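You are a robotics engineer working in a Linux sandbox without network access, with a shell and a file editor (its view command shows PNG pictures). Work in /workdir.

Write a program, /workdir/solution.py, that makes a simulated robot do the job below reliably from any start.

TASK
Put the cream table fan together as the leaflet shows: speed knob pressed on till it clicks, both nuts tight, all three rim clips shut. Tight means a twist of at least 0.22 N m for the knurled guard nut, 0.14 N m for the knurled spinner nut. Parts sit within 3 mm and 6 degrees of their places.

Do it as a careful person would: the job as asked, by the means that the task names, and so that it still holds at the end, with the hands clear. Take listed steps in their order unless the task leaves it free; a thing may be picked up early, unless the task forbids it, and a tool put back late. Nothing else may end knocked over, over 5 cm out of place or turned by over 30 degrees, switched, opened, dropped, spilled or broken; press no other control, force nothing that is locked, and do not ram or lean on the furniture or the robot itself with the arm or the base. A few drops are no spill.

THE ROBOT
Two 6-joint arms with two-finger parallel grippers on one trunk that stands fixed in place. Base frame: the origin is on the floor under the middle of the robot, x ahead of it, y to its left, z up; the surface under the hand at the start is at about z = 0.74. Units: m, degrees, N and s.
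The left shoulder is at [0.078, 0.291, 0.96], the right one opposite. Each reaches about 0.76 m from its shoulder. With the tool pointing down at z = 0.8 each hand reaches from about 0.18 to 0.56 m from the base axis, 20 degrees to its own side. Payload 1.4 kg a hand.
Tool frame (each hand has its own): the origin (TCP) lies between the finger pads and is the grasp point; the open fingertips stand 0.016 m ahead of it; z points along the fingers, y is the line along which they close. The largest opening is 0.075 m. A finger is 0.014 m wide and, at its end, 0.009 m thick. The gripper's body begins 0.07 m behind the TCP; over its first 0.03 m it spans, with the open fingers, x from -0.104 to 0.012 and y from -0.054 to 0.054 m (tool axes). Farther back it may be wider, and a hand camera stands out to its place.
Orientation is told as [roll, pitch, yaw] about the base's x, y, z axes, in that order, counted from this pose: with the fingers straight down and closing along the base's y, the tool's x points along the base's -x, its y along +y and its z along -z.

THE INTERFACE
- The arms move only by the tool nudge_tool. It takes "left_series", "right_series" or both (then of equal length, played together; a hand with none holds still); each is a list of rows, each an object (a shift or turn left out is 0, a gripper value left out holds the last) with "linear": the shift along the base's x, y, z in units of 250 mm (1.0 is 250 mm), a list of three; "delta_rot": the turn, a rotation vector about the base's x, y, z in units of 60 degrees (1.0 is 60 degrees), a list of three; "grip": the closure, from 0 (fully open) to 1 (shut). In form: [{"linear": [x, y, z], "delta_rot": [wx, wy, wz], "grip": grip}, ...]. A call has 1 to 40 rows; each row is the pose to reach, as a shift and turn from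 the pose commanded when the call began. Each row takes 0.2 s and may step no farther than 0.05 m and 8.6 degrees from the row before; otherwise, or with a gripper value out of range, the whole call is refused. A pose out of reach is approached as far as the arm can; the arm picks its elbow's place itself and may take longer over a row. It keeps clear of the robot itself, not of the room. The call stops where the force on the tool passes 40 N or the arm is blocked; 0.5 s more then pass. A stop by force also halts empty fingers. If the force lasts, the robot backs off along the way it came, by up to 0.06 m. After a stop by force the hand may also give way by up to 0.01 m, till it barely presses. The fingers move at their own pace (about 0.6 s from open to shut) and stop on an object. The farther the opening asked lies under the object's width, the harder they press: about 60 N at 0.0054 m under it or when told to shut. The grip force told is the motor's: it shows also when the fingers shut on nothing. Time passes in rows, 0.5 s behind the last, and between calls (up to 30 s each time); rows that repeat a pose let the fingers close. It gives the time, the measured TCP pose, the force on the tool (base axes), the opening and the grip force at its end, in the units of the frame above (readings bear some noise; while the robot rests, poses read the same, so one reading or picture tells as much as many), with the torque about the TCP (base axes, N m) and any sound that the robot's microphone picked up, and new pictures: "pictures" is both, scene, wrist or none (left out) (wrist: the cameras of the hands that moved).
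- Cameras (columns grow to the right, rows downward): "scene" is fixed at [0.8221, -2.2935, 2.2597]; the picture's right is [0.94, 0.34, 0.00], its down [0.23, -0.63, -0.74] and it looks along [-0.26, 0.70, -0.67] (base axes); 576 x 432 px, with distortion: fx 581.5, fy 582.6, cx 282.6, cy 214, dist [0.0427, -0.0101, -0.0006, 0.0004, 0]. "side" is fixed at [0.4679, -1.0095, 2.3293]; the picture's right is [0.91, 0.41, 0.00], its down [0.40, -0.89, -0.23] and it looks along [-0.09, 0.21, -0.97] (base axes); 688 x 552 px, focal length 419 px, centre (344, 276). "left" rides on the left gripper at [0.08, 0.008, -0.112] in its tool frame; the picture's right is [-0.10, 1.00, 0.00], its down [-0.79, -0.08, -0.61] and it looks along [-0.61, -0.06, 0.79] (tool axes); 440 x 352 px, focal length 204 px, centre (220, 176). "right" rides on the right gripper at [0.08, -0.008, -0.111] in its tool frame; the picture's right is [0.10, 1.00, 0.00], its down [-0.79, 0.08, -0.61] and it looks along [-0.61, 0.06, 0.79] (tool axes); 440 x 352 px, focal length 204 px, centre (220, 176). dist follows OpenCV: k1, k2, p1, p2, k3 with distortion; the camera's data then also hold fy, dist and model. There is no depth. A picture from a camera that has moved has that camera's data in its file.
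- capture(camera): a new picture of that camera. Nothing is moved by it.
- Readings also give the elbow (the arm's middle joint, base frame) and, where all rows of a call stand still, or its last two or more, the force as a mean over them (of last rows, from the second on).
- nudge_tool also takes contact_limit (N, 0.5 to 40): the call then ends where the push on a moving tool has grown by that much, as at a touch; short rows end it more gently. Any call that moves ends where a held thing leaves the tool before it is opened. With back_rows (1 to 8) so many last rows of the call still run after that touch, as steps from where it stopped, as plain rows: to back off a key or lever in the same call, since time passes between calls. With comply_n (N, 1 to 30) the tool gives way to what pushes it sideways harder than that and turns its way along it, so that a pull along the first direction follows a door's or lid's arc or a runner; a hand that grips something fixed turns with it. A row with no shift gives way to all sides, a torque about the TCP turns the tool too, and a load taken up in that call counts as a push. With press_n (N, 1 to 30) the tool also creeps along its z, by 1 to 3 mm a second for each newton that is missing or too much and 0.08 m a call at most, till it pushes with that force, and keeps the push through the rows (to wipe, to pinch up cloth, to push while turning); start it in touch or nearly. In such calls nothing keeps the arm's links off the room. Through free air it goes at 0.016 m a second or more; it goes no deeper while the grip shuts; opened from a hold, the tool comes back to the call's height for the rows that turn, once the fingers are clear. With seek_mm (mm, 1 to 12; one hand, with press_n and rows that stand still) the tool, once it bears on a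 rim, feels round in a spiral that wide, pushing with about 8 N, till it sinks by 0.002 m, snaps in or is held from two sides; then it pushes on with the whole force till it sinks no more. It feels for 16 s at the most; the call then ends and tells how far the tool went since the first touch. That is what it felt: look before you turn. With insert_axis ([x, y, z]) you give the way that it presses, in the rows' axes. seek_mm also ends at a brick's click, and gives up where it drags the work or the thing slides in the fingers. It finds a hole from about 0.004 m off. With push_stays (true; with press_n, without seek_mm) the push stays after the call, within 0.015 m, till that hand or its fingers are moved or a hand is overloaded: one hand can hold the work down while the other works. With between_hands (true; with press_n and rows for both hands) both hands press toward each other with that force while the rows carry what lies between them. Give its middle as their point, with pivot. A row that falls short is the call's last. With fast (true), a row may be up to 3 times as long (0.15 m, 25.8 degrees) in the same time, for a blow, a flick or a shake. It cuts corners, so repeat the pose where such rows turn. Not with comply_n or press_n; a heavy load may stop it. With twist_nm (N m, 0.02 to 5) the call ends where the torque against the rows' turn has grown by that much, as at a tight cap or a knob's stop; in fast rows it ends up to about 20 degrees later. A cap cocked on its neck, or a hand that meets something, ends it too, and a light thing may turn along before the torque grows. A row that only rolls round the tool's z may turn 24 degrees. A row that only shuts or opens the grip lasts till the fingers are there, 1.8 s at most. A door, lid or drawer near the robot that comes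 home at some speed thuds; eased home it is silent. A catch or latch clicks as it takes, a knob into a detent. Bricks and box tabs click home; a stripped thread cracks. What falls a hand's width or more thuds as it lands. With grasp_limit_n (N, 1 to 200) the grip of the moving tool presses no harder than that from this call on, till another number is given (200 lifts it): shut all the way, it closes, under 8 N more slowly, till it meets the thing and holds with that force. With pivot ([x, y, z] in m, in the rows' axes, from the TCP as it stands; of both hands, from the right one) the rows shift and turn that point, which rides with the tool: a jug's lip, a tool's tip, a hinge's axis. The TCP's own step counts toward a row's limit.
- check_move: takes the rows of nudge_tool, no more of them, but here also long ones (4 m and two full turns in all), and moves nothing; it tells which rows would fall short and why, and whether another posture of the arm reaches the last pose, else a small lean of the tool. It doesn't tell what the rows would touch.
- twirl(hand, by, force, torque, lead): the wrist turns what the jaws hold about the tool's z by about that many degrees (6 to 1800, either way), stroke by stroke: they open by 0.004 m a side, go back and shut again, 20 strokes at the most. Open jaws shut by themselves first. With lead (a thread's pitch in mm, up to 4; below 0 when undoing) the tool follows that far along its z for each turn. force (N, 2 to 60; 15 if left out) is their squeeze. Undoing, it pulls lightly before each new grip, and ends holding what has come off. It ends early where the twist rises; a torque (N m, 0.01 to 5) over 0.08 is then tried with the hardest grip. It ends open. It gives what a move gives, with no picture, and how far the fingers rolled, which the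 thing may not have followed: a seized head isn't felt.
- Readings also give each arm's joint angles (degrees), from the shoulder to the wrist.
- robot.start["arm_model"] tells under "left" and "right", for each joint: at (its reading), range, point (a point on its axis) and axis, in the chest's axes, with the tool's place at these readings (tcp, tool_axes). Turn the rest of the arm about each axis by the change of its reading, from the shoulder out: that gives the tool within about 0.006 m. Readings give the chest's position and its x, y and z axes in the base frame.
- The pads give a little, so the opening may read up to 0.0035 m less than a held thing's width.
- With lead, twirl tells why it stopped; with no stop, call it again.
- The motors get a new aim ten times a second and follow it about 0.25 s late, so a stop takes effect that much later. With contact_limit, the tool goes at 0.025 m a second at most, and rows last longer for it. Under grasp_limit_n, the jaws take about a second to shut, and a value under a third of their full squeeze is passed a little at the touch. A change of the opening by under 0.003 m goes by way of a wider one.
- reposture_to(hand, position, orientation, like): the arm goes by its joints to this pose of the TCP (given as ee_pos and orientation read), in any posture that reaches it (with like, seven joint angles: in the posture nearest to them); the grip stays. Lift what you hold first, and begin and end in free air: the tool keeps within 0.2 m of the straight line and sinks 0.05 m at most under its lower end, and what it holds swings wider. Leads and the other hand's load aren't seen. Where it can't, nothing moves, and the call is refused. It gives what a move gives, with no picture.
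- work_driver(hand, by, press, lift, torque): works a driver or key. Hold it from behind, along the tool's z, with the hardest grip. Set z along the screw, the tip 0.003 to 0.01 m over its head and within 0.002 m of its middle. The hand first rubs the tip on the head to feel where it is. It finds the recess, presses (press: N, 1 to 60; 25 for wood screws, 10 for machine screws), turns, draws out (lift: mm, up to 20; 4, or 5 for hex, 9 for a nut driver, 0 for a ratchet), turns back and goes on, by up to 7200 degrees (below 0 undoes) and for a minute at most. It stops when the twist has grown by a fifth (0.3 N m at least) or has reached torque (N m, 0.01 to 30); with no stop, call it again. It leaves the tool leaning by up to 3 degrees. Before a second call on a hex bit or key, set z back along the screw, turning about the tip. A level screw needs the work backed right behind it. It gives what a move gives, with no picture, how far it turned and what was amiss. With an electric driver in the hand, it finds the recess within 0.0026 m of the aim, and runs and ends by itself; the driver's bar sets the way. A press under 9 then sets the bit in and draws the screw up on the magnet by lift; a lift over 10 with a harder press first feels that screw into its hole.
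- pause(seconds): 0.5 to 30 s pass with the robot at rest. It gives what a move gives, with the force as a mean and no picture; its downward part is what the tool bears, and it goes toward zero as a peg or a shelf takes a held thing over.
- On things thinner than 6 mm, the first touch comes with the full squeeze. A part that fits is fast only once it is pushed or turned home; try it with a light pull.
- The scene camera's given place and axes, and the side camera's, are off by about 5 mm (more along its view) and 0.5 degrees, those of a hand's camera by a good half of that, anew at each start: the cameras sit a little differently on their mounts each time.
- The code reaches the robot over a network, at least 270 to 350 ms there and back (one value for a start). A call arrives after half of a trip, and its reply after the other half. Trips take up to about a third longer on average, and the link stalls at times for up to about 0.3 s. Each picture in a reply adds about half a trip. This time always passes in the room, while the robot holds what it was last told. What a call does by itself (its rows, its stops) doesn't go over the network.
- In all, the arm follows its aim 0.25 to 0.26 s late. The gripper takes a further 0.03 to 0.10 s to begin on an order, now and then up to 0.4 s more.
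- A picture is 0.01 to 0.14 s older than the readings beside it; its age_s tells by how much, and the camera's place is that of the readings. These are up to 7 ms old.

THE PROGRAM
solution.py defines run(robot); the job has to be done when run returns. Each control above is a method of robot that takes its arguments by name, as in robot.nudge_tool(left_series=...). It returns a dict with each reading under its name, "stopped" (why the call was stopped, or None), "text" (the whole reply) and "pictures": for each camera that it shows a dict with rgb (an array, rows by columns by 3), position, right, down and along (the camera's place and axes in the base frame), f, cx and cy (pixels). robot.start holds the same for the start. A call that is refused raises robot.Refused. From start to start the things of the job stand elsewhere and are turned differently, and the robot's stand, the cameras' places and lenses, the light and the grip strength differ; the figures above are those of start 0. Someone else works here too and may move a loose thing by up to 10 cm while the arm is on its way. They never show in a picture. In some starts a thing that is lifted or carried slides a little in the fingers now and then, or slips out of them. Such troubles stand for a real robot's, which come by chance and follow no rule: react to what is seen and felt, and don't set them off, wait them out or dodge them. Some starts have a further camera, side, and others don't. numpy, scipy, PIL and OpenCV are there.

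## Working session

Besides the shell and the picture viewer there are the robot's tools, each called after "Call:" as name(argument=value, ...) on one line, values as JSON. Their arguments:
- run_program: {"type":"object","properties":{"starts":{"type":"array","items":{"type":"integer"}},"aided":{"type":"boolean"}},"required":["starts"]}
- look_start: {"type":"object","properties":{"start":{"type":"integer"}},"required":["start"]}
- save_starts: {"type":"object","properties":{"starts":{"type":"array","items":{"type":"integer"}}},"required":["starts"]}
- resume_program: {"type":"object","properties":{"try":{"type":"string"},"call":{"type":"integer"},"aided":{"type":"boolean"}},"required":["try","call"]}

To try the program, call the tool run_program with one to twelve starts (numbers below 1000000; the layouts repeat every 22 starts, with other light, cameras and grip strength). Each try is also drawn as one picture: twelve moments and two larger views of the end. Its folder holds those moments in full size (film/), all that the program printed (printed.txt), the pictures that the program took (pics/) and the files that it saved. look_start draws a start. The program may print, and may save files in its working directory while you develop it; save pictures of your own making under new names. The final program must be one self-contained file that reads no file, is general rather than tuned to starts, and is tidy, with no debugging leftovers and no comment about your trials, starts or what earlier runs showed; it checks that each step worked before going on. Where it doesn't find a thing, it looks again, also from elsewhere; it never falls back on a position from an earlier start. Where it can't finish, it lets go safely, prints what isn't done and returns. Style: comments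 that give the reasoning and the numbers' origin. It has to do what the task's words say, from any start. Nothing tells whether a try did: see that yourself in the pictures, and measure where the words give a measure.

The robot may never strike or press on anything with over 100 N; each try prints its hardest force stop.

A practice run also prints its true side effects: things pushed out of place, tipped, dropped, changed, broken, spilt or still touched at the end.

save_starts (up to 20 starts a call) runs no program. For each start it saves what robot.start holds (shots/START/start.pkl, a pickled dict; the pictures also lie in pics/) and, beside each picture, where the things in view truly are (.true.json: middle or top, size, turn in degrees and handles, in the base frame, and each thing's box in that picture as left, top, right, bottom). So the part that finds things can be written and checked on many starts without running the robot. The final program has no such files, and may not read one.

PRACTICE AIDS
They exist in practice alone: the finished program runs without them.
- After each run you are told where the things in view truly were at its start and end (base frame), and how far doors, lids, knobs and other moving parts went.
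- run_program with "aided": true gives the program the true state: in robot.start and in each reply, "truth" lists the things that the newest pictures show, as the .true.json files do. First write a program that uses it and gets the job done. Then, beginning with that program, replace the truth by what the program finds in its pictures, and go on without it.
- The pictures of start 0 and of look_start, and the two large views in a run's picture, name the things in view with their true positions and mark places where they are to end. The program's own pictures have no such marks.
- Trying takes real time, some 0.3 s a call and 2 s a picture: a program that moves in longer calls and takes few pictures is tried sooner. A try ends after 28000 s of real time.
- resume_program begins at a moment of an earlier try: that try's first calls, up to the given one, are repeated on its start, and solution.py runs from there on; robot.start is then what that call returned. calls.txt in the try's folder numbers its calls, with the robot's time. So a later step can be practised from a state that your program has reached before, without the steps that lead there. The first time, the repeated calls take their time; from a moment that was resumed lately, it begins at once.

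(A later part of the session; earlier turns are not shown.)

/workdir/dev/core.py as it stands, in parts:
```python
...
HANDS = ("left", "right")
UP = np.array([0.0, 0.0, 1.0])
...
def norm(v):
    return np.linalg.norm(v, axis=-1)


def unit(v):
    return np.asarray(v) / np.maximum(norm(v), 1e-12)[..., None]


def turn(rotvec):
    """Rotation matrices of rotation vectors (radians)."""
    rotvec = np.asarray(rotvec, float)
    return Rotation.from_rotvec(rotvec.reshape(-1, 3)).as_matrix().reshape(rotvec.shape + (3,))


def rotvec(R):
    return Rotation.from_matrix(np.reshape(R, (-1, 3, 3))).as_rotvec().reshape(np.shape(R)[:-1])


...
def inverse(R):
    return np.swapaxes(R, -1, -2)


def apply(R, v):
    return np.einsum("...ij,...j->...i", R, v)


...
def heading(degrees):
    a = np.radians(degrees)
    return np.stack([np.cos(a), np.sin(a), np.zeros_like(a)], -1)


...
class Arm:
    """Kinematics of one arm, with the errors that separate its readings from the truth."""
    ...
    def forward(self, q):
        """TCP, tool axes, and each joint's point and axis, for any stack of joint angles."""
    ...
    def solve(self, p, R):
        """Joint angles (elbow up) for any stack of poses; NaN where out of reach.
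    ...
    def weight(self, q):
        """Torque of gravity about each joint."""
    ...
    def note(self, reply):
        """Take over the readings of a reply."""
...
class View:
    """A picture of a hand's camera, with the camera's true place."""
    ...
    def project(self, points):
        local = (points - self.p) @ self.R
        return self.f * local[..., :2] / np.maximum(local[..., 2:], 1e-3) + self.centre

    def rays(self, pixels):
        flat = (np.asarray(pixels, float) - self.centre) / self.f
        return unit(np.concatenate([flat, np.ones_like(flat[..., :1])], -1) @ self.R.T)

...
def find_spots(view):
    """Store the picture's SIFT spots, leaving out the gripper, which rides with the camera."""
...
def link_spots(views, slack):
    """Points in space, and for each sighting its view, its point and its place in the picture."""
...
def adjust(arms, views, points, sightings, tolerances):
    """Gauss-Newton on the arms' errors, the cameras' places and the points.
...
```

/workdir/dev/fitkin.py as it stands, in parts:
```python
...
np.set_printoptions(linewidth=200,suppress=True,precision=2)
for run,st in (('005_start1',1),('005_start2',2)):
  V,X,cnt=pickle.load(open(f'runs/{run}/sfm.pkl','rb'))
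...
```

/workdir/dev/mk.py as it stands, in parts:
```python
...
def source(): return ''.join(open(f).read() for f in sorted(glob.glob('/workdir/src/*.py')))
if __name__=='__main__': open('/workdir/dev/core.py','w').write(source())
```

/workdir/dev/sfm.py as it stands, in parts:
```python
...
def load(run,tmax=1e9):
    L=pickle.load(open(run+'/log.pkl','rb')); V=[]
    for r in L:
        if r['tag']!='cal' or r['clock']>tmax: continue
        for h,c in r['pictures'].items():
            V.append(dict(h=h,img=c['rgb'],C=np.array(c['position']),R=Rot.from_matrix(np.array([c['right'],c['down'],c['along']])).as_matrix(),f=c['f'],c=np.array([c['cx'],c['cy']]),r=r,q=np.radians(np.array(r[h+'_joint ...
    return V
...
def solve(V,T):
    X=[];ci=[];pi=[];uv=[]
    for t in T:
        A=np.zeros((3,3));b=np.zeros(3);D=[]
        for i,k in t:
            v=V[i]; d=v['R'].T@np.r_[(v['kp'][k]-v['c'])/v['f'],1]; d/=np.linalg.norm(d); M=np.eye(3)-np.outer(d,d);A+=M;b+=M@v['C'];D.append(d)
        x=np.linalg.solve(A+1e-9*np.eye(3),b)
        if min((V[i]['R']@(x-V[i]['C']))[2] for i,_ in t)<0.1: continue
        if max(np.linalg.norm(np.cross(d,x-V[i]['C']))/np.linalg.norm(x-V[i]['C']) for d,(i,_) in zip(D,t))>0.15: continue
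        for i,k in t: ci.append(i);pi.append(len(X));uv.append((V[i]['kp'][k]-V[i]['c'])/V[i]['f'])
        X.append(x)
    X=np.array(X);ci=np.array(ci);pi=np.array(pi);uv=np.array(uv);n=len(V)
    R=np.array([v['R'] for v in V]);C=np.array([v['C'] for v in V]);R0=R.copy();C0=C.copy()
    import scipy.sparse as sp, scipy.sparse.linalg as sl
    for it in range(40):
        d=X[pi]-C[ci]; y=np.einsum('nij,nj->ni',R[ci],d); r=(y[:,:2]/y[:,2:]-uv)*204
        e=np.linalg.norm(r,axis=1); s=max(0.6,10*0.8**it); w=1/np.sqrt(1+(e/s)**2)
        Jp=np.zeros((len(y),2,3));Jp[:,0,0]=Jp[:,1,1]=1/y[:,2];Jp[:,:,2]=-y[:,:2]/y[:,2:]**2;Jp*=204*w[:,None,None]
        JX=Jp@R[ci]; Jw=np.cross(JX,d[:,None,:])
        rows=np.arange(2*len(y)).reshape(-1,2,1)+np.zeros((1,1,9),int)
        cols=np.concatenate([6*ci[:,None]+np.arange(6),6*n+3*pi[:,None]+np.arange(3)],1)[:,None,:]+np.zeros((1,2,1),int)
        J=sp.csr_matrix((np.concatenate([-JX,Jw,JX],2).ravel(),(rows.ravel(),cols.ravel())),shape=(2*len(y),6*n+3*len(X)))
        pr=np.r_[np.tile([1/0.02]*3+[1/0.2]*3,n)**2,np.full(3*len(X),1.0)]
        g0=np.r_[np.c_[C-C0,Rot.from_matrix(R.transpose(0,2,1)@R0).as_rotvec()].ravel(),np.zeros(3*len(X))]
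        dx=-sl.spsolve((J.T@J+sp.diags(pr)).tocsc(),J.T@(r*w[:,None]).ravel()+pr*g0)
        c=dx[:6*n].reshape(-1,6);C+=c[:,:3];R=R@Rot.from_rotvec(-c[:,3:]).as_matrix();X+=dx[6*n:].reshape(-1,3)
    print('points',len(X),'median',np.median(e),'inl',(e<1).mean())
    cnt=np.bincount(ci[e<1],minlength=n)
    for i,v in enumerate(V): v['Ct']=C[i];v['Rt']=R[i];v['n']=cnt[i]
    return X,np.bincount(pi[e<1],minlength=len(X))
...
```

Call:
run_program(starts=[1], aided=true)

```text
start 1: the program ran to its end; ended at 204 s after 109 calls; force stops 0; side effects: none; picture: runs/006_start1/film.png
truly, at the start (base frame, m): cream table fan middle [0.429, -0.07, 0.841], turned -42.0 degrees; rear guard middle [0.563, -0.206, 0.757], turned -38.0 degrees; blue propeller middle [0.67, -0.009, 0.753], turned 39.0 degrees; front guard middle [0.289, 0.08, 0.768], turned -35.0 degrees; speed knob middle [0.462, 0.11, 0.749], turned 54.0 degrees; knurled guard nut middle [0.514, 0.054, 0.747], turned 136.0 degrees; knurled spinner nut middle [0.354, 0.254, 0.749], turned -148.0 degrees; back rim clip middle [0.349, 0.164, 0.748], turned to 110.0 degrees (shut 0.0, open 110.0); right rim clip middle [0.332, -0.014, 0.748], turned to 110.0 degrees (shut 0.0, open 110.0); left rim clip middle [0.186, 0.09, 0.748], turned to 110.0 degrees (shut 0.0, open 110.0); red plug middle [0.288, 0.285, 0.746], turned -45.0 degrees; red test lead middle [0.181, 0.207, 0.742]; red plug middle [0.26, 0.314, 0.746], turned -45.0 degrees; yellow plug middle [0.232, 0.342, 0.746], turned -45.0 degrees; yellow test lead middle [0.124, 0.263, 0.742]; red plug middle [0.175, 0.398, 0.746], turned -45.0 degrees
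truly, at the end (base frame, m): cream table fan middle [0.429, -0.07, 0.841], turned -42.0 degrees; rear guard middle [0.563, -0.206, 0.757], turned -38.0 degrees; blue propeller middle [0.67, -0.009, 0.753], turned 39.0 degrees; front guard middle [0.289, 0.08, 0.768], turned -35.0 degrees; speed knob middle [0.462, 0.11, 0.749], turned 54.0 degrees; knurled guard nut middle [0.514, 0.054, 0.747], turned 136.0 degrees; knurled spinner nut middle [0.354, 0.254, 0.749], turned -148.0 degrees; back rim clip middle [0.349, 0.164, 0.748], turned to 110.0 degrees (shut 0.0, open 110.0); red test lead middle [0.181, 0.207, 0.742]; red plug middle [0.175, 0.398, 0.746], turned -45.0 degrees; yellow test lead middle [0.124, 0.263, 0.742]; right rim clip middle [0.332, -0.014, 0.748], turned to 110.0 degrees (shut 0.0, open 110.0); leaflet middle [0.748, 0.195, 0.872], turned -43.0 degrees
truly, parts that move: back rim clip turns from 0 (shut) to 110 (open) degrees: 110 at the start, 110 to 110 on the way, 110 at the end; right rim clip turns from 0 (shut) to 110 (open) degrees: 110 at the start, 110 to 110 on the way, 110 at the end; left rim clip turns from 0 (shut) to 110 (open) degrees: 110 at the start, 110 to 110 on the way, 110 at the end
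[ 1.82    0.078   0.1783 -1.5967  2.2403 -1.9738] [-4.5767 -0.5199  4.6788] [0.1442 0.0887 0.0384 0.0508 0.1481 0.32  ]
[-1.1351  0.7203  0.3749  1.1261 -0.6812 -2.3411] [ 2.0251  0.2665 -1.6284] [ 0.1947 -0.2364 -0.0386  0.041   0.1437  0.3138]
0 0.17 [ 1.  -0.9  2.6] None
1 0.17 [-2.2  2.6 -4.4] None
2 0.16 [ 2.2 -3.  -1. ] None
3 0.16 [-1.8  3.3  1.1] None
4 0.25 [ 3.1 -2.   2.8] None
5 0.18 [-3.7  1.8  0.3] None
6 0.17 [ 0.5 -0.5 -3.2] None
7 0.23 [ 0.8 -3.3  1. ] None
8 0.28 [-1.5  1.8  0.4] None
9 0.2 [ 1.4 -0.2  2.9] None
10 0.22 [ 0.6 -2.5 -5.4] None
11 0.24 [-2.   4.1  3.3] None
12 no pose
13 0.26 [ 1.  -3.3  0.8] None
14 0.17 [1.1 2.7 4.6] None
15 0.16 [ 0.5 -1.2 -6. ] None
16 0.25 [-1.5 -3.1  1.6] None
17 0.26 [-0.6  1.4  2.6] None
18 0.22 [ 1.4  3.4 -3.7] None
19 0.22 [-2.1 -1.8  1.1] None
20 0.2 [-1.8  0.3  0.2] None
21 0.21 [ 1.9 -2.3  1.1] None
22 0.16 [1.2 3.7 1.2] None
23 0.16 [ 0.   0.2 -4.8] None
24 no pose
25 0.24 [-1.8 -0.2 -0.3] None
26 0.16 [ 2.7 -2.4  5.3] None
27 0.16 [-2.6  0.8 -2.8] None
[ 1.9476  0.2884  0.176  -1.0236  2.2277 -1.8965] [-4.9651 -0.8087  4.6727] [0.1268 0.1295 0.0329 0.0424 0.0122 0.3649]
[-1.2564  0.8228 -0.2175  2.0634 -0.7204 -2.3597] [ 1.9395  0.8122 -0.1023] [ 0.234  -0.2183 -0.0585  0.0343  0.0691  0.398 ]
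```

```bash
cd /workdir; cat > dev/rect.py <<'EOF'
import sys,pickle; sys.path.insert(0,'/workdir/dev')
from core import *
np.set_printoptions(linewidth=200,suppress=True,precision=4)
def rect(v,o,ex,ey,xr,yr,res,grid=0.01,gamma=1):
    ys,xs=np.meshgrid(np.arange(yr[1],yr[0],-res),np.arange(xr[0],xr[1],res),indexing='ij')
    uv=v.project(o+xs[...,None]*ex+ys[...,None]*ey).astype('f4'); im=cv2.remap(np.ascontiguousarray(v.rgb[...,::-1]),uv[...,0],uv[...,1],cv2.INTER_CUBIC)
    im=np.clip(255*(im/255)**gamma,0,255).astype('u1')
    for x in np.arange(np.ceil(xr[0]/grid)*grid,xr[1],grid):
        for y in np.arange(np.ceil(yr[0]/grid)*grid,yr[1],grid):
            cv2.circle(im,(int(round((x-xr[0])/res)),int(round((yr[1]-y)/res))),1,(0,0,255) if abs(x)>1e-6 else (0,255,0),-1)
    for y in np.arange(np.ceil(yr[0]/grid)*grid,yr[1],grid*2): cv2.putText(im,'%d'%round(y*1000),(0,int((yr[1]-y)/res)+4),0,0.35,(255,0,255),1)
    return im
def side(v,c,xr,yr,res,**k):
    d=unit((np.r_[c[:2],0]-v.p)*[1,1,0]); return rect(v,np.r_[c[:2],0],np.cross(d,UP),UP,xr,yr,res,**k)
def top(v,c,z,r,res,yaw=0,**k): return rect(v,np.r_[c[:2],z],heading(yaw),heading(yaw+90),(-r,r),(-r,r),res,**k)
def tile(ims,nc,out='/workdir/pics/a.png'):
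    h=max(i.shape[0] for i in ims); w=max(i.shape[1] for i in ims)
    ims=[cv2.copyMakeBorder(i,0,h-i.shape[0],0,w-i.shape[1],0) for i in ims]
    while len(ims)%nc: ims.append(np.zeros_like(ims[0]))
    cv2.imwrite(out,np.vstack([np.hstack(ims[i:i+nc]) for i in range(0,len(ims),nc)]))
EOF
cat > /tmp/t.py <<'EOF'
import sys; sys.path.insert(0,'/workdir/dev')
from rect import *
V,P,T=pickle.load(open('/workdir/runs/006_start1/views.pkl','rb')); W={v.tag:v for v in V if hasattr(v,'tag')}
m=(abs(P[:,2]-0.74)<0.006); print(m.sum(),np.median(P[m,2]))
yaw=-42; ax=np.array([0.429,-0.07,0])+0.03*heading(yaw+90); stem=ax-0.09*heading(yaw+90)
tile([side(W[i],ax,(-.05,.05),(.86,.955),.0002,gamma=2) for i in (2,3,15)]+[top(W[i],ax,.893,.05,.0002,yaw,gamma=3) for i in (0,1,14)],3)
tile([side(W[i],ax,(-.13,.13),(.73,.955),.0005) for i in (4,16)]+[side(W[6],stem,(-.05,.05),(.73,.81),.0002)]+[top(W[i],ax-0.03*heading(yaw+90),.765,.1,.0004,yaw,gamma=2) for i in (7,8,17)],3,'/workdir/pics/b.png')
EOF
python3 /tmp/t.py
```

```text
54 0.7384905683200745
```

View /workdir/pics/a.png

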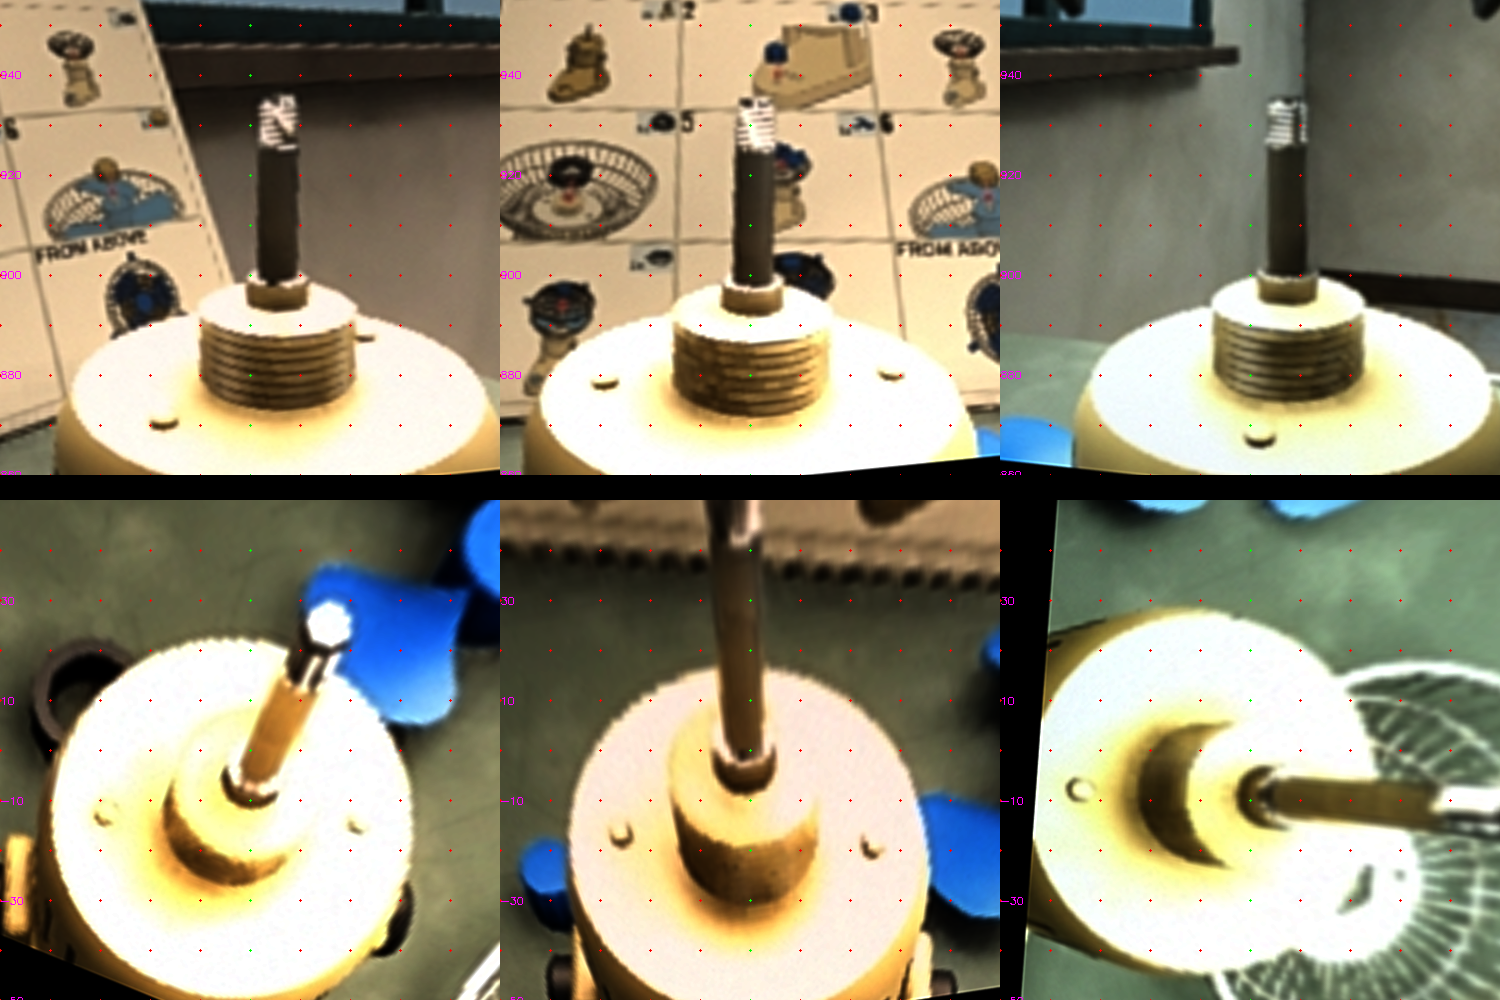

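View /workdir/pics/b.png

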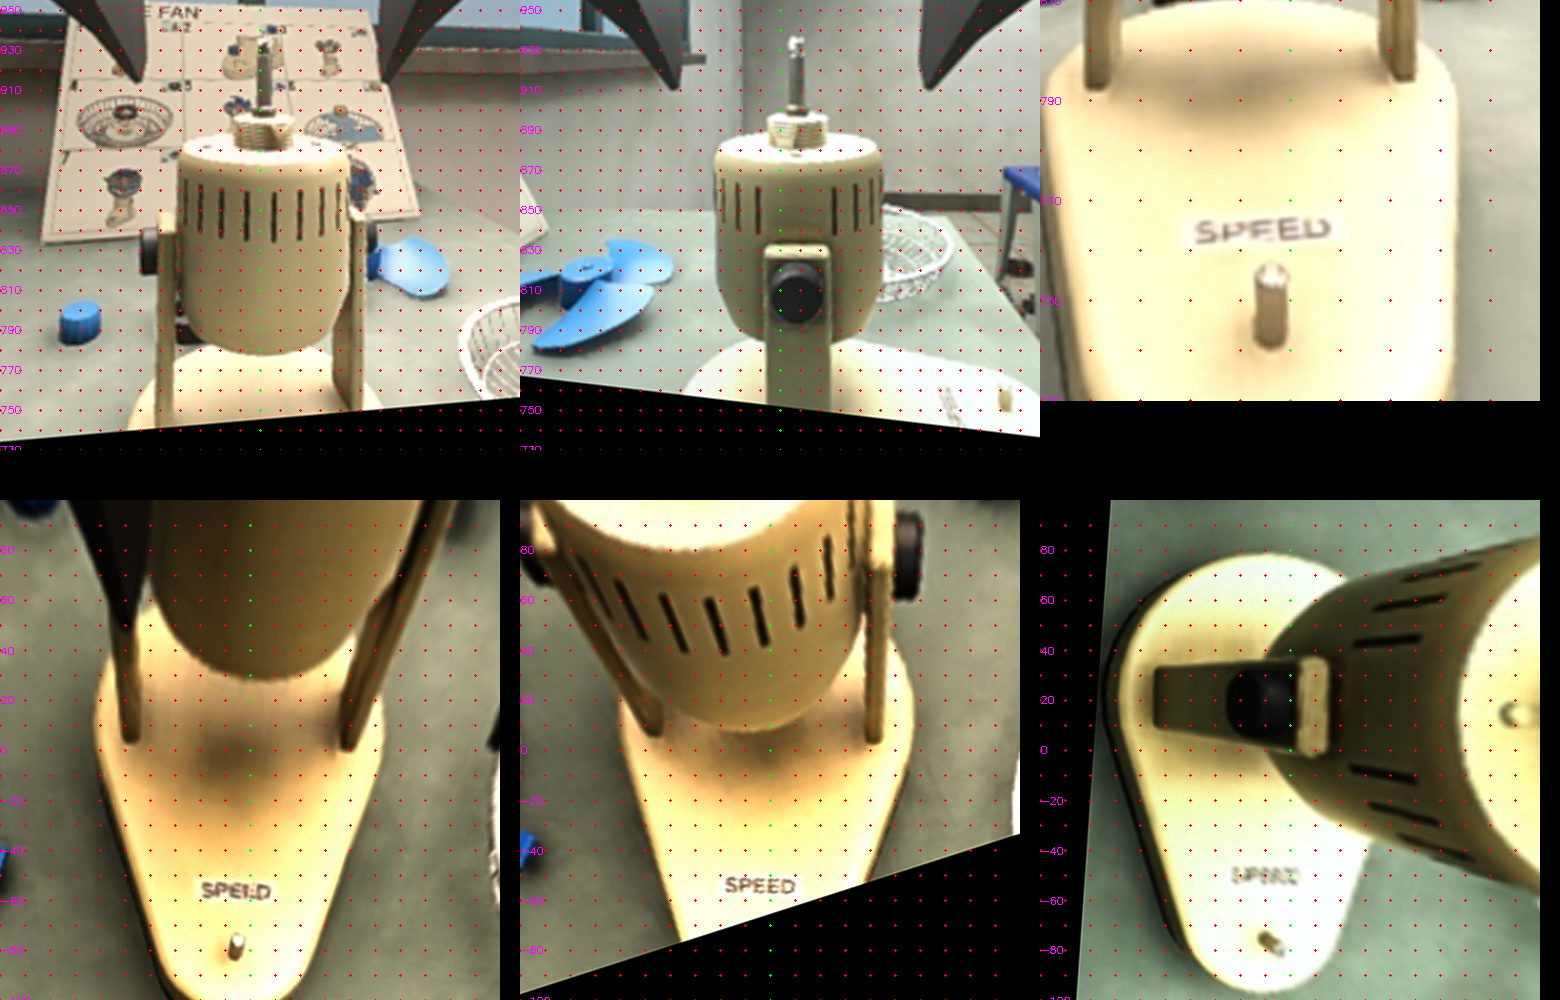

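```bash
cd /workdir; cat > /tmp/t.py <<'EOF'
import sys; sys.path.insert(0,'/workdir/dev')
from rect import *
V,P,T=pickle.load(open('/workdir/runs/006_start1/views.pkl','rb')); W={v.tag:v for v in V if hasattr(v,'tag')}
C=lambda n:np.array(T[n]['centre'])
ims=[]
for n,i in (('speed knob',23),('knurled guard nut',25),('knurled spinner nut',27),('blue propeller',13)): ims.append(side(W[i],C(n),(-.03,.03),(.725,.785),.00016,grid=.005))
for n,i,z in (('speed knob',22,.758),('knurled guard nut',25,.755),('knurled spinner nut',26,.759),('blue propeller',13,.766)): ims.append(top(W[i],C(n),z,.03,.00016,grid=.005))
tile(ims,4)
tile([side(W[10],C('rear guard'),(-.11,.11),(.71,.81),.0003),side(W[20],C('front guard'),(-.12,.12),(.71,.81),.0003),top(W[9],C('rear guard'),.7415,.11,.0003,-38),top(W[18],C('front guard'),.746,.12,.0003,-35)],2,'/workdir/pics/b.png')
print(T['back rim clip'],T['front guard'])
EOF
python3 /tmp/t.py
```

```text
{'name': 'back rim clip', 'centre': [0.349, 0.164, 0.748], 'moves': 'turns', 'axis': [0.81, -0.58, 0.0], 'pivot': [0.344, 0.158, 0.746], 'now': 110.0, 'shut_open': [0.0, 110.0]} {'name': 'front guard', 'centre': [0.289, 0.08, 0.768], 'size': [0.187, 0.187, 0.056], 'yaw': -35.0, 'tilt': 0, 'foot_top_z': [0.74, 0.796]}
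```

View /workdir/pics/a.png

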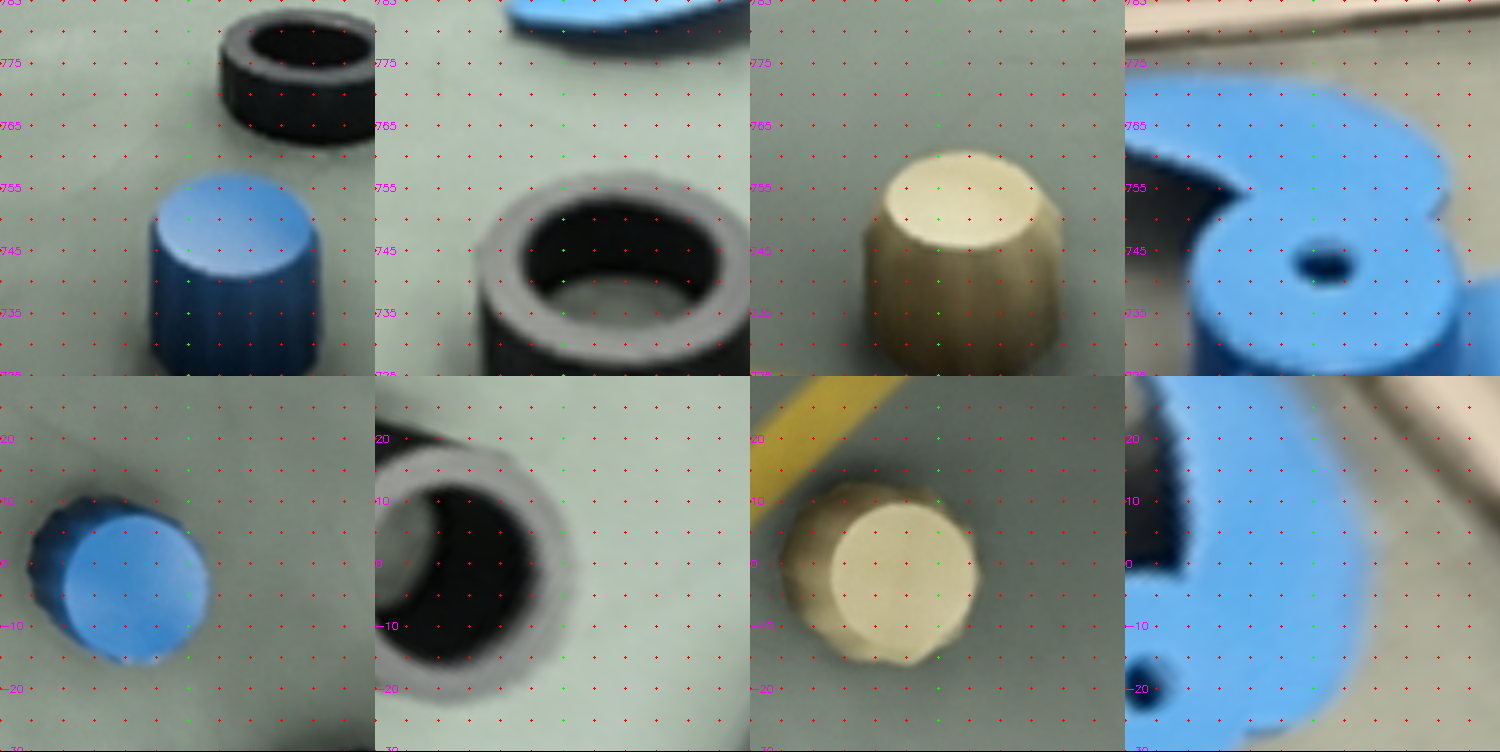

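View /workdir/pics/b.png

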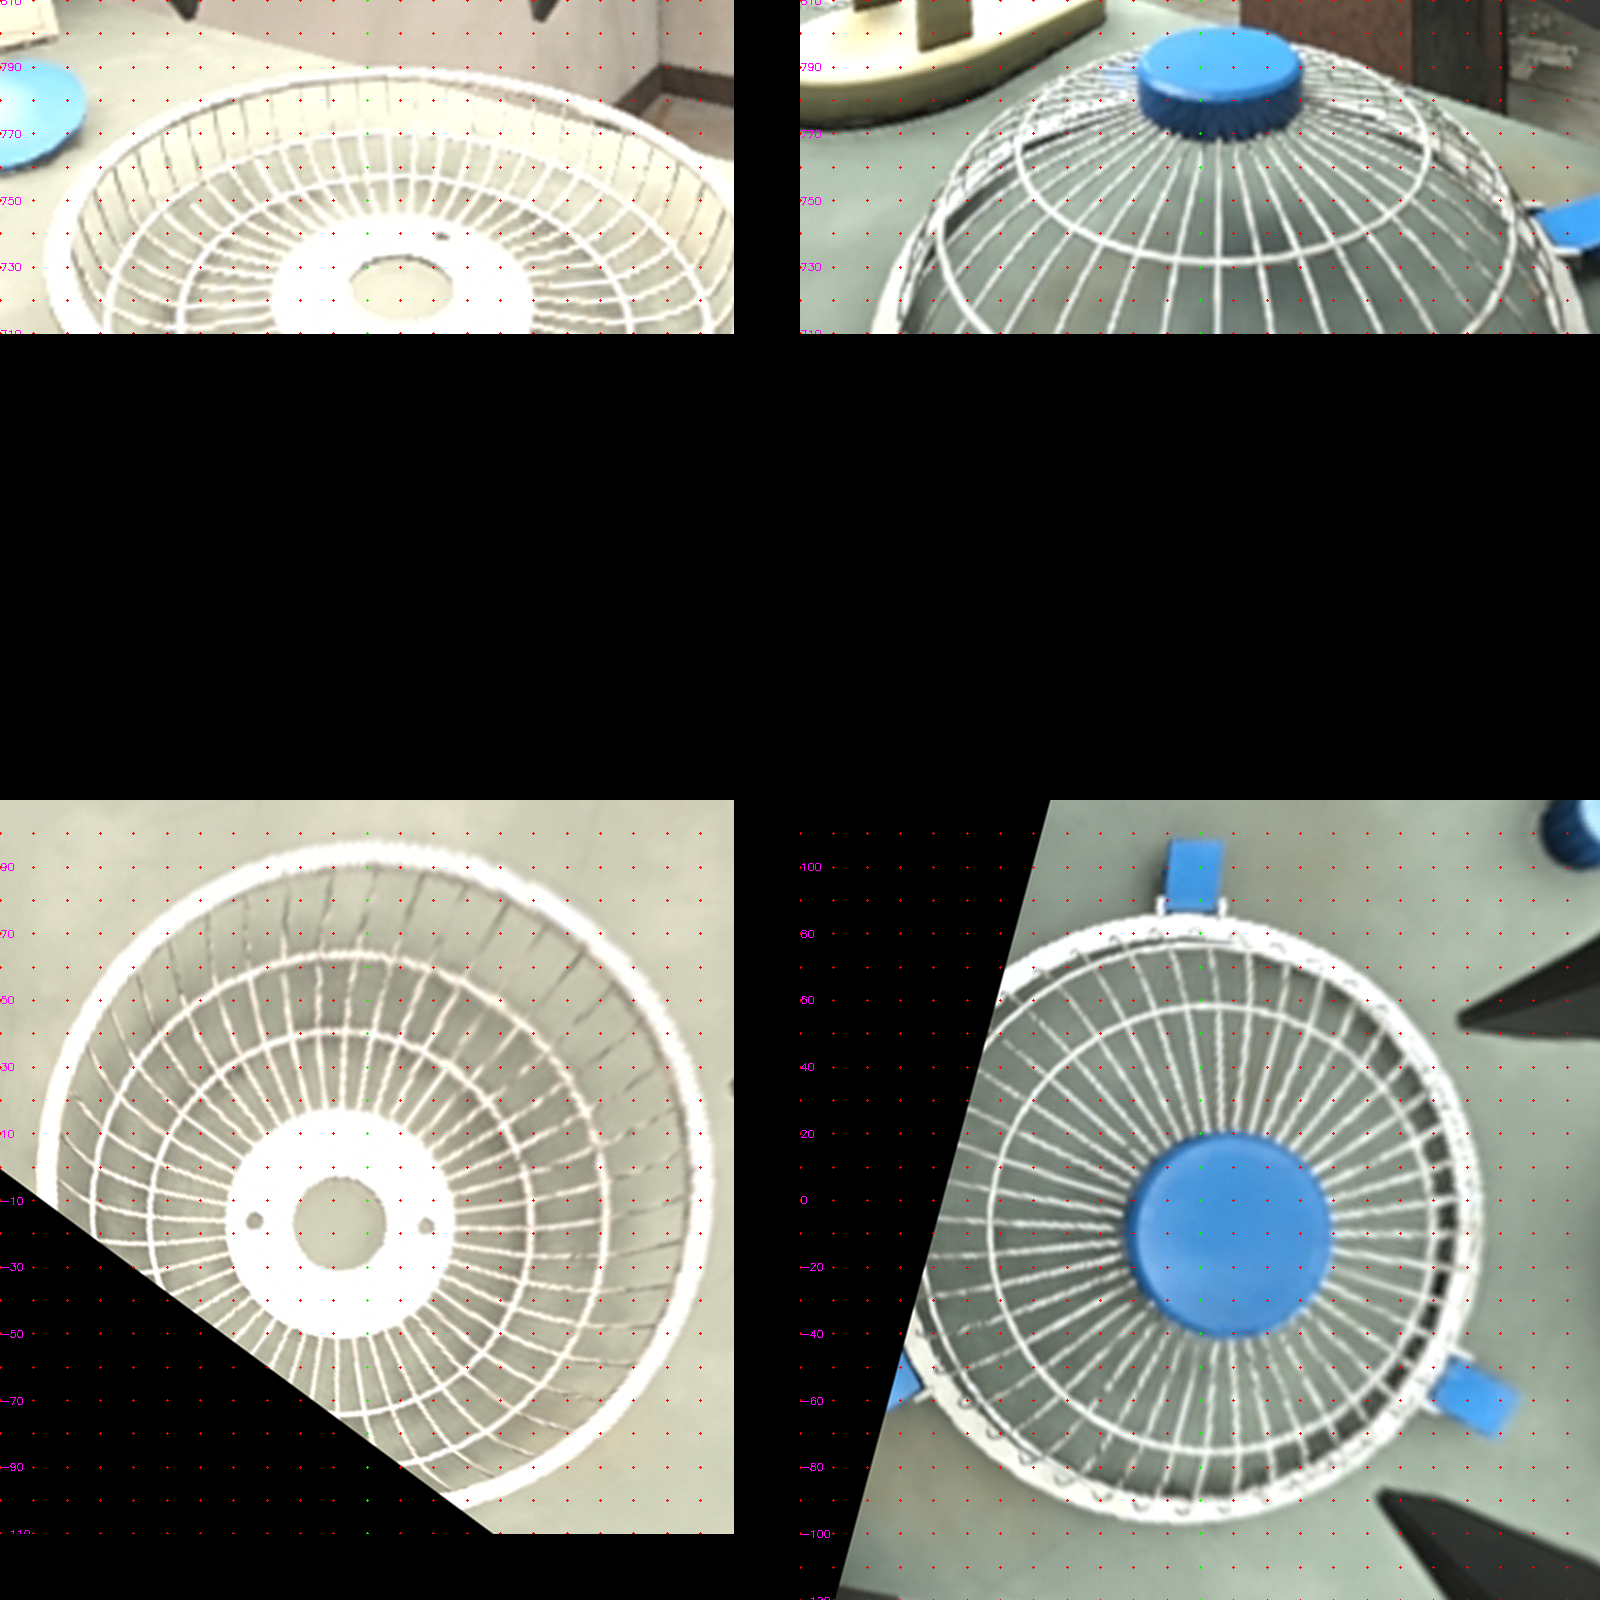

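```bash
cd /workdir; cat > /tmp/t.py <<'EOF'
import sys; sys.path.insert(0,'/workdir/dev')
from rect import *
V,P,T=pickle.load(open('/workdir/runs/006_start1/views.pkl','rb')); W={v.tag:v for v in V if hasattr(v,'tag')}
print(np.histogram(P[:,2],np.arange(0.70,0.76,0.003)))
F=P[P[:,2]<0.2]; A=np.c_[F[:,:2],np.ones(len(F))]; c=np.zeros(3)
for s in (0.1,0.05,0.03,0.02,0.02):
    m=abs(A@c-F[:,2])<s; c=np.linalg.lstsq(A[m],F[m,2],rcond=None)[0]
print('floor',m.sum(),np.degrees(c[:2]),c[2])
F=P[(abs(P[:,2]-.735)<0.015)&(P[:,0]<.75)&(P[:,1]<.3)]; A=np.c_[F[:,:2]-[.4,0],np.ones(len(F))]; c=np.r_[0,0,.735]
for s in (0.02,0.01,0.005,0.003,0.003):
    m=abs(A@c-F[:,2])<s; c=np.linalg.lstsq(A[m],F[m,2],rcond=None)[0]
print('table',m.sum(),np.degrees(c[:2]),c[2])
# blobs
def tri(name,test,rad):
    c=np.array(T[name]['centre']); A=np.zeros((3,3));b=np.zeros(3);n=0
    for v in V:
        uv=v.project(c); r=rad*204/norm(c-v.p)
        if not (r<uv[0]<440-r and r<uv[1]<130): continue
        im=v.rgb.astype(float); m=test(im).astype('u1'); N,lab,st,ce=cv2.connectedComponentsWithStats(m)
        k=[i for i in range(1,N) if norm(ce[i]-uv)<r*1.5 and 0.8<st[i,4]/(3.14*r*r)<1.5]
        if len(k)!=1: continue
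        d=v.rays(ce[k[0]]); M=np.eye(3)-np.outer(d,d); A+=M;b+=M@v.p;n+=1
    x=np.linalg.solve(A,b); print(name,n,x,(x-c)*1000)
tri('speed knob',lambda im:im[...,2]>1.5*im[...,0]+5,0.0145)
tri('knurled spinner nut',lambda im:im[...,0]>1.2*im[...,2]+3,0.016)
L=pickle.load(open('/workdir/runs/006_start1/log.pkl','rb'))
print([ (r['chest position'],r['chest axes']) for n,k,r in L[::25] if 'chest axes' in r])
EOF
python3 /tmp/t.py
```

```text
(array([ 1,  0,  0,  0,  0,  0,  0,  3, 10,  6, 10, 23, 15, 10, 12, 12, 11,  8, 12, 10]), array([0.7  , 0.703, 0.706, 0.709, 0.712, 0.715, 0.718, 0.721, 0.724, 0.727, 0.73 , 0.733, 0.736, 0.739, 0.742, 0.745, 0.748, 0.751, 0.754, 0.757, 0.76 ]))
floor 283 [-1.3091 -0.2601] -0.004864747861866854
table 31 [-0.2562  0.507 ] 0.7350232828499557
speed knob 11 [0.4553 0.1046 0.744 ] [-6.6757 -5.3987 -4.9911]
knurled spinner nut 2 [0.3495 0.252  0.7441] [-4.5352 -2.0282 -4.88  ]
[([0.0, 0.0001, 0.9598], [[1.0, 0.0, 0.0], [0.0, 1.0, 0.0], [0.0, 0.0, 1.0]]), ([0.0, 0.0001, 0.9598], [[1.0, 0.0, 0.0], [0.0, 1.0, 0.0], [0.0, 0.0, 1.0]])]
```

```bash
cd /workdir; cat > /tmp/t.py <<'EOF'
import sys; sys.path.insert(0,'/workdir/dev')
from rect import *
import core
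np.set_printoptions(precision=2)
for run,st in (('005_start1',1),('005_start2',2)):
  V,X,cnt=pickle.load(open(f'/workdir/runs/{run}/sfm.pkl','rb'))
  s=pickle.load(open(f'/workdir/shots/{st}/start.pkl','rb'))
  X=X[cnt>=5]
  def plane(F,c,tol):
    A=np.c_[F[:,:2]-[.4,0],np.ones(len(F))]
    for t in tol:
        m=abs(A@c-F[:,2])<t; c=np.linalg.lstsq(A[m],F[m,2],rcond=None)[0]
    return m.sum(),np.degrees(c[:2]),round(c[2],4),np.std((A@c-F[:,2])[m]).round(4)
  K={h:Arm(s,h) for h in HANDS}
  L=pickle.load(open(f'/workdir/runs/{run}/log.pkl','rb')); tr={}
  for r in L[:-1]:
    for h in HANDS: K[h].note(r); tr[r['clock'],h]=(K[h].q.copy(),K[h].trailing)
  V=[v for v in V if v['n']>60]
  D={}
  for h in HANDS:
    U=[v for v in V if v['h']==h]; q=np.array([tr[v['r']['clock'],h][0] for v in U])
    D[h]=dict(q=q,t=np.array([tr[v['r']['clock'],h][1] for v in U]),C=np.array([v['C'] for v in U]),R=np.array([v['R'].T for v in U]),Ct=np.array([v['Ct'] for v in U]),Rt=np.array([v['Rt'].T for v in U]),tau=K[h].weight(q),f=K[h].forward(q))
  names=dict(off=(6,np.radians(3)),ct=(3,.005),cr=(3,np.radians(.3)),comp=(6,np.radians(.3)),dir=(1,np.radians(.2)),sgn=(6,np.radians(.3)),bt=(3,.005),br=(3,np.radians(1)),len=(2,.003),sin=(6,np.radians(.5)),cos=(6,np.radians(.5)))
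  sl={};n=0
  for k,(m,_) in names.items(): sl[k]=slice(n,n+m); n+=m
  def res(x):
    out=[];g=x[:7]
    for h,y in zip(HANDS,x[7:].reshape(2,-1)):
      d=D[h];k=K[h];Y={a:y[b] for a,b in sl.items()}
      dq=Y['off']+Y['comp']*d['tau']+Y['sgn']*np.tanh(d['tau']/0.1)+Y['sin']*np.sin(d['q']-d['q'].mean(0))+Y['cos']*(np.cos(d['q']-d['q'].mean(0))-1); dq[:,0]+=Y['dir']*d['t']
      p,R,P,A=k.forward(d['q']+dq); p=p+Y['len'][0]*unit(P[:,2]-P[:,1])+Y['len'][1]*unit(P[:,3]-P[:,2]); M=R@inverse(d['f'][1])
      C=p+apply(M,d['C']-d['f'][0])+R@Y['ct']; Rc=turn(R@Y['cr'])@M@d['R']
      B=turn(Y['br']); C=(C-k.shoulder)@B.T+k.shoulder+Y['bt']; Rc=B@Rc
      G=turn(g[:3]); Ct=(d['Ct']-[.4,0,1])@G.T*(1+g[6])+[.4,0,1]+g[3:6]
      out.append(np.c_[(C-Ct)*1000,np.degrees(rotvec(Rc@inverse(G@d['Rt'])))*5])
    return np.concatenate(out)
  base=['off','ct','cr','comp','dir','sgn']
  for use in (base,base+['bt','br'],base+['len'],base+['sin','cos'],list(names)):
    x=np.zeros(7+2*n); pw=np.r_[[1]*7,np.tile(np.concatenate([[0.6/sg if k in use else 1e6]*m for k,(m,sg) in names.items()]),2)]
    for it in range(3):
        e0=res(x).ravel(); J=np.array([(res(x+1e-6*np.eye(len(x))[i]).ravel()-e0)/1e-6 for i in range(len(x))]).T; dx=0*x
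        for k in range(10):
            ee=norm((e0+J@dx).reshape(-1,6)); w=np.repeat(1/(1+(ee/2)**2),6)
            dx=-np.linalg.solve(J.T@(J*w[:,None])+np.diag(pw**2),J.T@(w*e0)+pw**2*x)
        x=x+dx
    e=res(x); g=x[:7]; Xg=(X-[.4,0,1])@turn(g[:3]).T*(1+g[6])+[.4,0,1]+g[3:6]
    print(run,use[6:],'cost',np.log(1+(norm(e)/2)**2).sum().round(1),1.48*np.median(abs(e),0),'floor',plane(Xg[Xg[:,2]<.2],np.zeros(3),(.1,.05,.02,.01)),'table',plane(Xg[(abs(Xg[:,2]-.735)<.02)&(Xg[:,0]<.75)&(Xg[:,1]<.3)],np.r_[0,0,.735],(.02,.01,.005,.003,.002)))
    if len(use)>6:
      for y in x[7:].reshape(2,-1): print('    ',*[f'{k} {y[sl[k]]*(1000 if k in ("ct","bt","len") else 57.3)}' for k in (use[6:] if len(use)<10 else ['off','comp','br'])])
EOF
python3 /tmp/t.py
```

```text
005_start1 [] cost 22.7 [0.5  0.43 0.63 0.56 0.31 0.47] floor (np.int64(219), array([-1.59, -0.4 ]), np.float64(-0.0118), np.float64(0.0047)) table (np.int64(10), array([-0.02, -0.57]), np.float64(0.7427), np.float64(0.0008))
005_start1 ['bt', 'br'] cost 14.9 [0.35 0.41 0.58 0.24 0.25 0.31] floor (np.int64(219), array([-1.52, -0.5 ]), np.float64(-0.0072), np.float64(0.0047)) table (np.int64(11), array([-0.04, -0.41]), np.float64(0.7446), np.float64(0.001))
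     bt [-0.74 -2.36  0.27] br [-0.22  0.34 -0.18]
     bt [ 0.74  2.36 -0.27] br [ 0.11 -0.34 -0.13]
005_start1 ['len'] cost 19.4 [0.45 0.34 0.51 0.54 0.31 0.42] floor (np.int64(218), array([-1.53, -0.39]), np.float64(-0.0131), np.float64(0.0047)) table (np.int64(10), array([ 0.03, -0.55]), np.float64(0.7438), np.float64(0.0008))
     len [1.39 1.31]
     len [1.24 2.3 ]
005_start1 ['sin', 'cos'] cost 20.0 [0.38 0.41 0.63 0.5  0.28 0.31] floor (np.int64(218), array([-1.59, -0.4 ]), np.float64(-0.0131), np.float64(0.0047)) table (np.int64(10), array([-0.03, -0.57]), np.float64(0.7425), np.float64(0.0008))
     sin [-0.19  0.01  0.18  0.16 -0.12  0.04] cos [-0.32  0.21 -0.14 -0.2   0.06  0.  ]
     sin [ 0.09 -0.1   0.31  0.43 -0.15 -0.02] cos [ 0.17  0.08 -0.2   0.03 -0.3  -0.08]
005_start1 ['bt', 'br', 'len', 'sin', 'cos'] cost 14.0 [0.33 0.29 0.51 0.24 0.26 0.26] floor (np.int64(219), array([-1.53, -0.56]), np.float64(-0.0072), np.float64(0.0047)) table (np.int64(11), array([-0.05, -0.46]), np.float64(0.7447), np.float64(0.001))
     off [ 1.61 -0.11 -0.06 -1.02  2.34 -2.05] comp [0.   0.05 0.12 0.28 0.03 0.  ] br [-0.29  0.32 -0.18]
     off [-1.14  0.56 -0.38  2.44 -0.58 -2.51] comp [ 0.    0.08  0.15  0.23  0.06 -0.  ] br [ 0.04 -0.33 -0.13]
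005_start2 [] cost 22.3 [0.86 0.58 0.72 0.41 0.39 0.41] floor (np.int64(96), array([-1.45, -0.73]), np.float64(-0.0076), np.float64(0.0047)) table (np.int64(7), array([1.02, 0.97]), np.float64(0.7389), np.float64(0.0006))
005_start2 ['bt', 'br'] cost 19.5 [0.73 0.52 0.64 0.41 0.38 0.39] floor (np.int64(96), array([-1.39, -0.5 ]), np.float64(-0.0091), np.float64(0.0047)) table (np.int64(7), array([1.08, 1.19]), np.float64(0.7383), np.float64(0.0006))
     bt [ 0.93  0.78 -1.78] br [0.45 0.2  0.18]
     bt [-0.93 -0.78  1.78] br [ 0.3  -0.21  0.2 ]
005_start2 ['len'] cost 20.1 [0.67 0.45 0.74 0.42 0.34 0.35] floor (np.int64(96), array([-1.49, -0.78]), np.float64(-0.0068), np.float64(0.0047)) table (np.int64(7), array([0.97, 0.92]), np.float64(0.7392), np.float64(0.0006))
     len [-1.31 -1.13]
     len [ 1.21 -0.41]
005_start2 ['sin', 'cos'] cost 20.6 [0.62 0.47 0.74 0.36 0.36 0.35] floor (np.int64(96), array([-1.48, -0.74]), np.float64(-0.007), np.float64(0.0047)) table (np.int64(7), array([0.99, 0.95]), np.float64(0.7392), np.float64(0.0006))
     sin [-0.14  0.09 -0.24 -0.11  0.06  0.02] cos [-0.2   0.28 -0.34  0.08 -0.11 -0.16]
     sin [ 0.07 -0.13  0.08 -0.25 -0.17 -0.02] cos [ 0.15  0.03  0.17 -0.22  0.21 -0.01]
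005_start2 ['bt', 'br', 'len', 'sin', 'cos'] cost 18.3 [0.67 0.42 0.54 0.42 0.36 0.32] floor (np.int64(96), array([-1.39, -0.71]), np.float64(-0.0047), np.float64(0.0046)) table (np.int64(8), array([0.78, 1.05]), np.float64(0.7398), np.float64(0.0007))
     off [-1.69 -0.21  0.52  3.04 -1.86  1.55] comp [ 0.    0.05 -0.    0.29 -0.01  0.  ] br [0.22 0.2  0.19]
     off [ 1.87  0.26  0.37 -1.27  1.58 -1.52] comp [ 0.    0.04 -0.01  0.15  0.03  0.  ] br [ 0.09 -0.2   0.21]
```

```bash
cd /workdir; cat > /tmp/t.py <<'EOF'
import sys; sys.path.insert(0,'/workdir/dev')
from rect import *
import scipy.sparse as sp
np.set_printoptions(precision=3)
s=pickle.load(open('/workdir/shots/1/start.pkl','rb'))
L=pickle.load(open('/workdir/runs/005_start1/log.pkl','rb'))
V,P,T=pickle.load(open('/workdir/runs/006_start1/views.pkl','rb'))
arms=[V[0].arm,V[20].arm]
for r in L[:-1]:
    for a in arms:
        a.note(r)
        if r['tag']=='cal' and a.name in r['pictures']: V.append(View(a,r['pictures'][a.name])); find_spots(V[-1])
V=V[:52]+V[52::2]
pts,S=link_spots(V,0.012); m=adjust(arms,V,pts,S,np.geomspace(1.5,.5,4))
pickle.dump((V,arms,pts,S,m,T),open('/tmp/ba.pkl','wb')); print(len(pts),len(S),np.median(m))
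EOF
time python3 /tmp/t.py; cat > /tmp/t2.py <<'EOF'
import sys; sys.path.insert(0,'/workdir/dev')
from rect import *
import scipy.sparse as sp
np.set_printoptions(precision=4)
V,arms,X,S,m,T=pickle.load(open('/tmp/ba.pkl','rb'))
cnt=np.bincount(S[m<1.5,1].astype(int),minlength=len(X)); S=S[(cnt[S[:,1].astype(int)]>=3)&(m<2)]
ci=S[:,0].astype(int);pi=S[:,1].astype(int);uv=S[:,2:];n=len(V); cam=np.array([arms.index(v.arm) for v in V])[ci]
R=np.array([v.R.T for v in V]);C=np.array([v.p for v in V]);R0=R.copy();C0=C.copy(); K=np.zeros((2,6))
for it in range(14):
    d=X[pi]-C[ci]; y=np.einsum('nij,nj->ni',R[ci],d); r2=(uv**2).sum(1)[:,None]
    B=np.stack([uv,uv*r2,0*uv+[1,0],0*uv+[0,1],uv*[0,1],uv*r2*r2],2)
    r=(y[:,:2]/y[:,2:]-uv-np.einsum('nij,nj->ni',B,K[cam]))*204
    e=norm(r); w=1/np.sqrt(1+(e/0.5)**2)
    Jp=np.zeros((len(y),2,3));Jp[:,0,0]=Jp[:,1,1]=1/y[:,2];Jp[:,:,2]=-y[:,:2]/y[:,2:]**2;Jp*=204*w[:,None,None]
    JX=Jp@R[ci]; Jw=np.cross(JX,d[:,None,:]); N=6*n+3*len(X)
    cols=np.concatenate([6*ci[:,None]+np.arange(6),6*n+3*pi[:,None]+np.arange(3),N+6*cam[:,None]+np.arange(6)],1)
    J=sp.csr_matrix((np.concatenate([-JX,Jw,JX,-B*204*w[:,None,None]],2).ravel(),np.repeat(cols,2,0).ravel(),15*np.arange(2*len(y)+1)),shape=(2*len(y),N+12))
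    pr=np.r_[np.tile([0.4/0.003]*3+[0.4/0.02]*3,n)**2,np.full(3*len(X),1.0),np.full(12,1e12 if it<4 else 1.)]
    g0=np.r_[np.c_[C-C0,rotvec(inverse(R)@R0)].ravel(),np.zeros(3*len(X)+12)]
    dx=-spsolve((J.T@J+sp.diags(pr)).tocsc(),J.T@(r*w[:,None]).ravel()+pr*g0,permc_spec='MMD_AT_PLUS_A')
    c=dx[:6*n].reshape(-1,6);C+=c[:,:3];R=R@turn(-c[:,3:]);X+=dx[6*n:N].reshape(-1,3);K+=dx[N:].reshape(2,6)
    if it in (4,13):
        print(it,np.median(e),np.log(1+(e/.5)**2).sum()); print(K)
        Y=X[cnt>=4]
        def plane(F,c,tol):
            A=np.c_[F[:,:2]-[.4,0],np.ones(len(F))]
            for t in tol:
                m=abs(A@c-F[:,2])<t; c=np.linalg.lstsq(A[m],F[m,2],rcond=None)[0]
            return m.sum(),np.degrees(c[:2]),round(c[2],4),np.std((A@c-F[:,2])[m]).round(4)
        print(plane(Y[Y[:,2]<.2],np.zeros(3),(.1,.05,.02,.01)),plane(Y[(abs(Y[:,2]-.735)<.02)&(Y[:,0]<.75)&(Y[:,1]<.3)],np.r_[0,0,.735],(.02,.01,.005,.003,.002)))
EOF
time python3 /tmp/t2.py
```

```text
4552 15669 0.2808703975233252
4 0.24358399784265147 4745.069765337366
[[-0.0014 -0.0011  0.0002  0.0002  0.      0.0004]
 [-0.0016  0.0001 -0.0006  0.0001  0.     -0.0003]]
(np.int64(348), array([-1.3003,  0.0403]), np.float64(-0.005), np.float64(0.0049)) (np.int64(24), array([-0.5402,  0.2374]), np.float64(0.7403), np.float64(0.0011))
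13 0.2409337101597291 4719.544823568489
[[-0.0023 -0.0019  0.0002  0.0004  0.      0.0006]
 [-0.0025  0.0001 -0.0008  0.0003  0.     -0.0004]]
(np.int64(348), array([-1.2169,  0.0411]), np.float64(-0.0042), np.float64(0.0049)) (np.int64(22), array([-0.2022,  0.4637]), np.float64(0.7395), np.float64(0.001))
real	2m18.529s
user	2m24.521s
sys	0m5.401s

real	0m14.405s
user	0m13.972s
sys	0m0.524s
```

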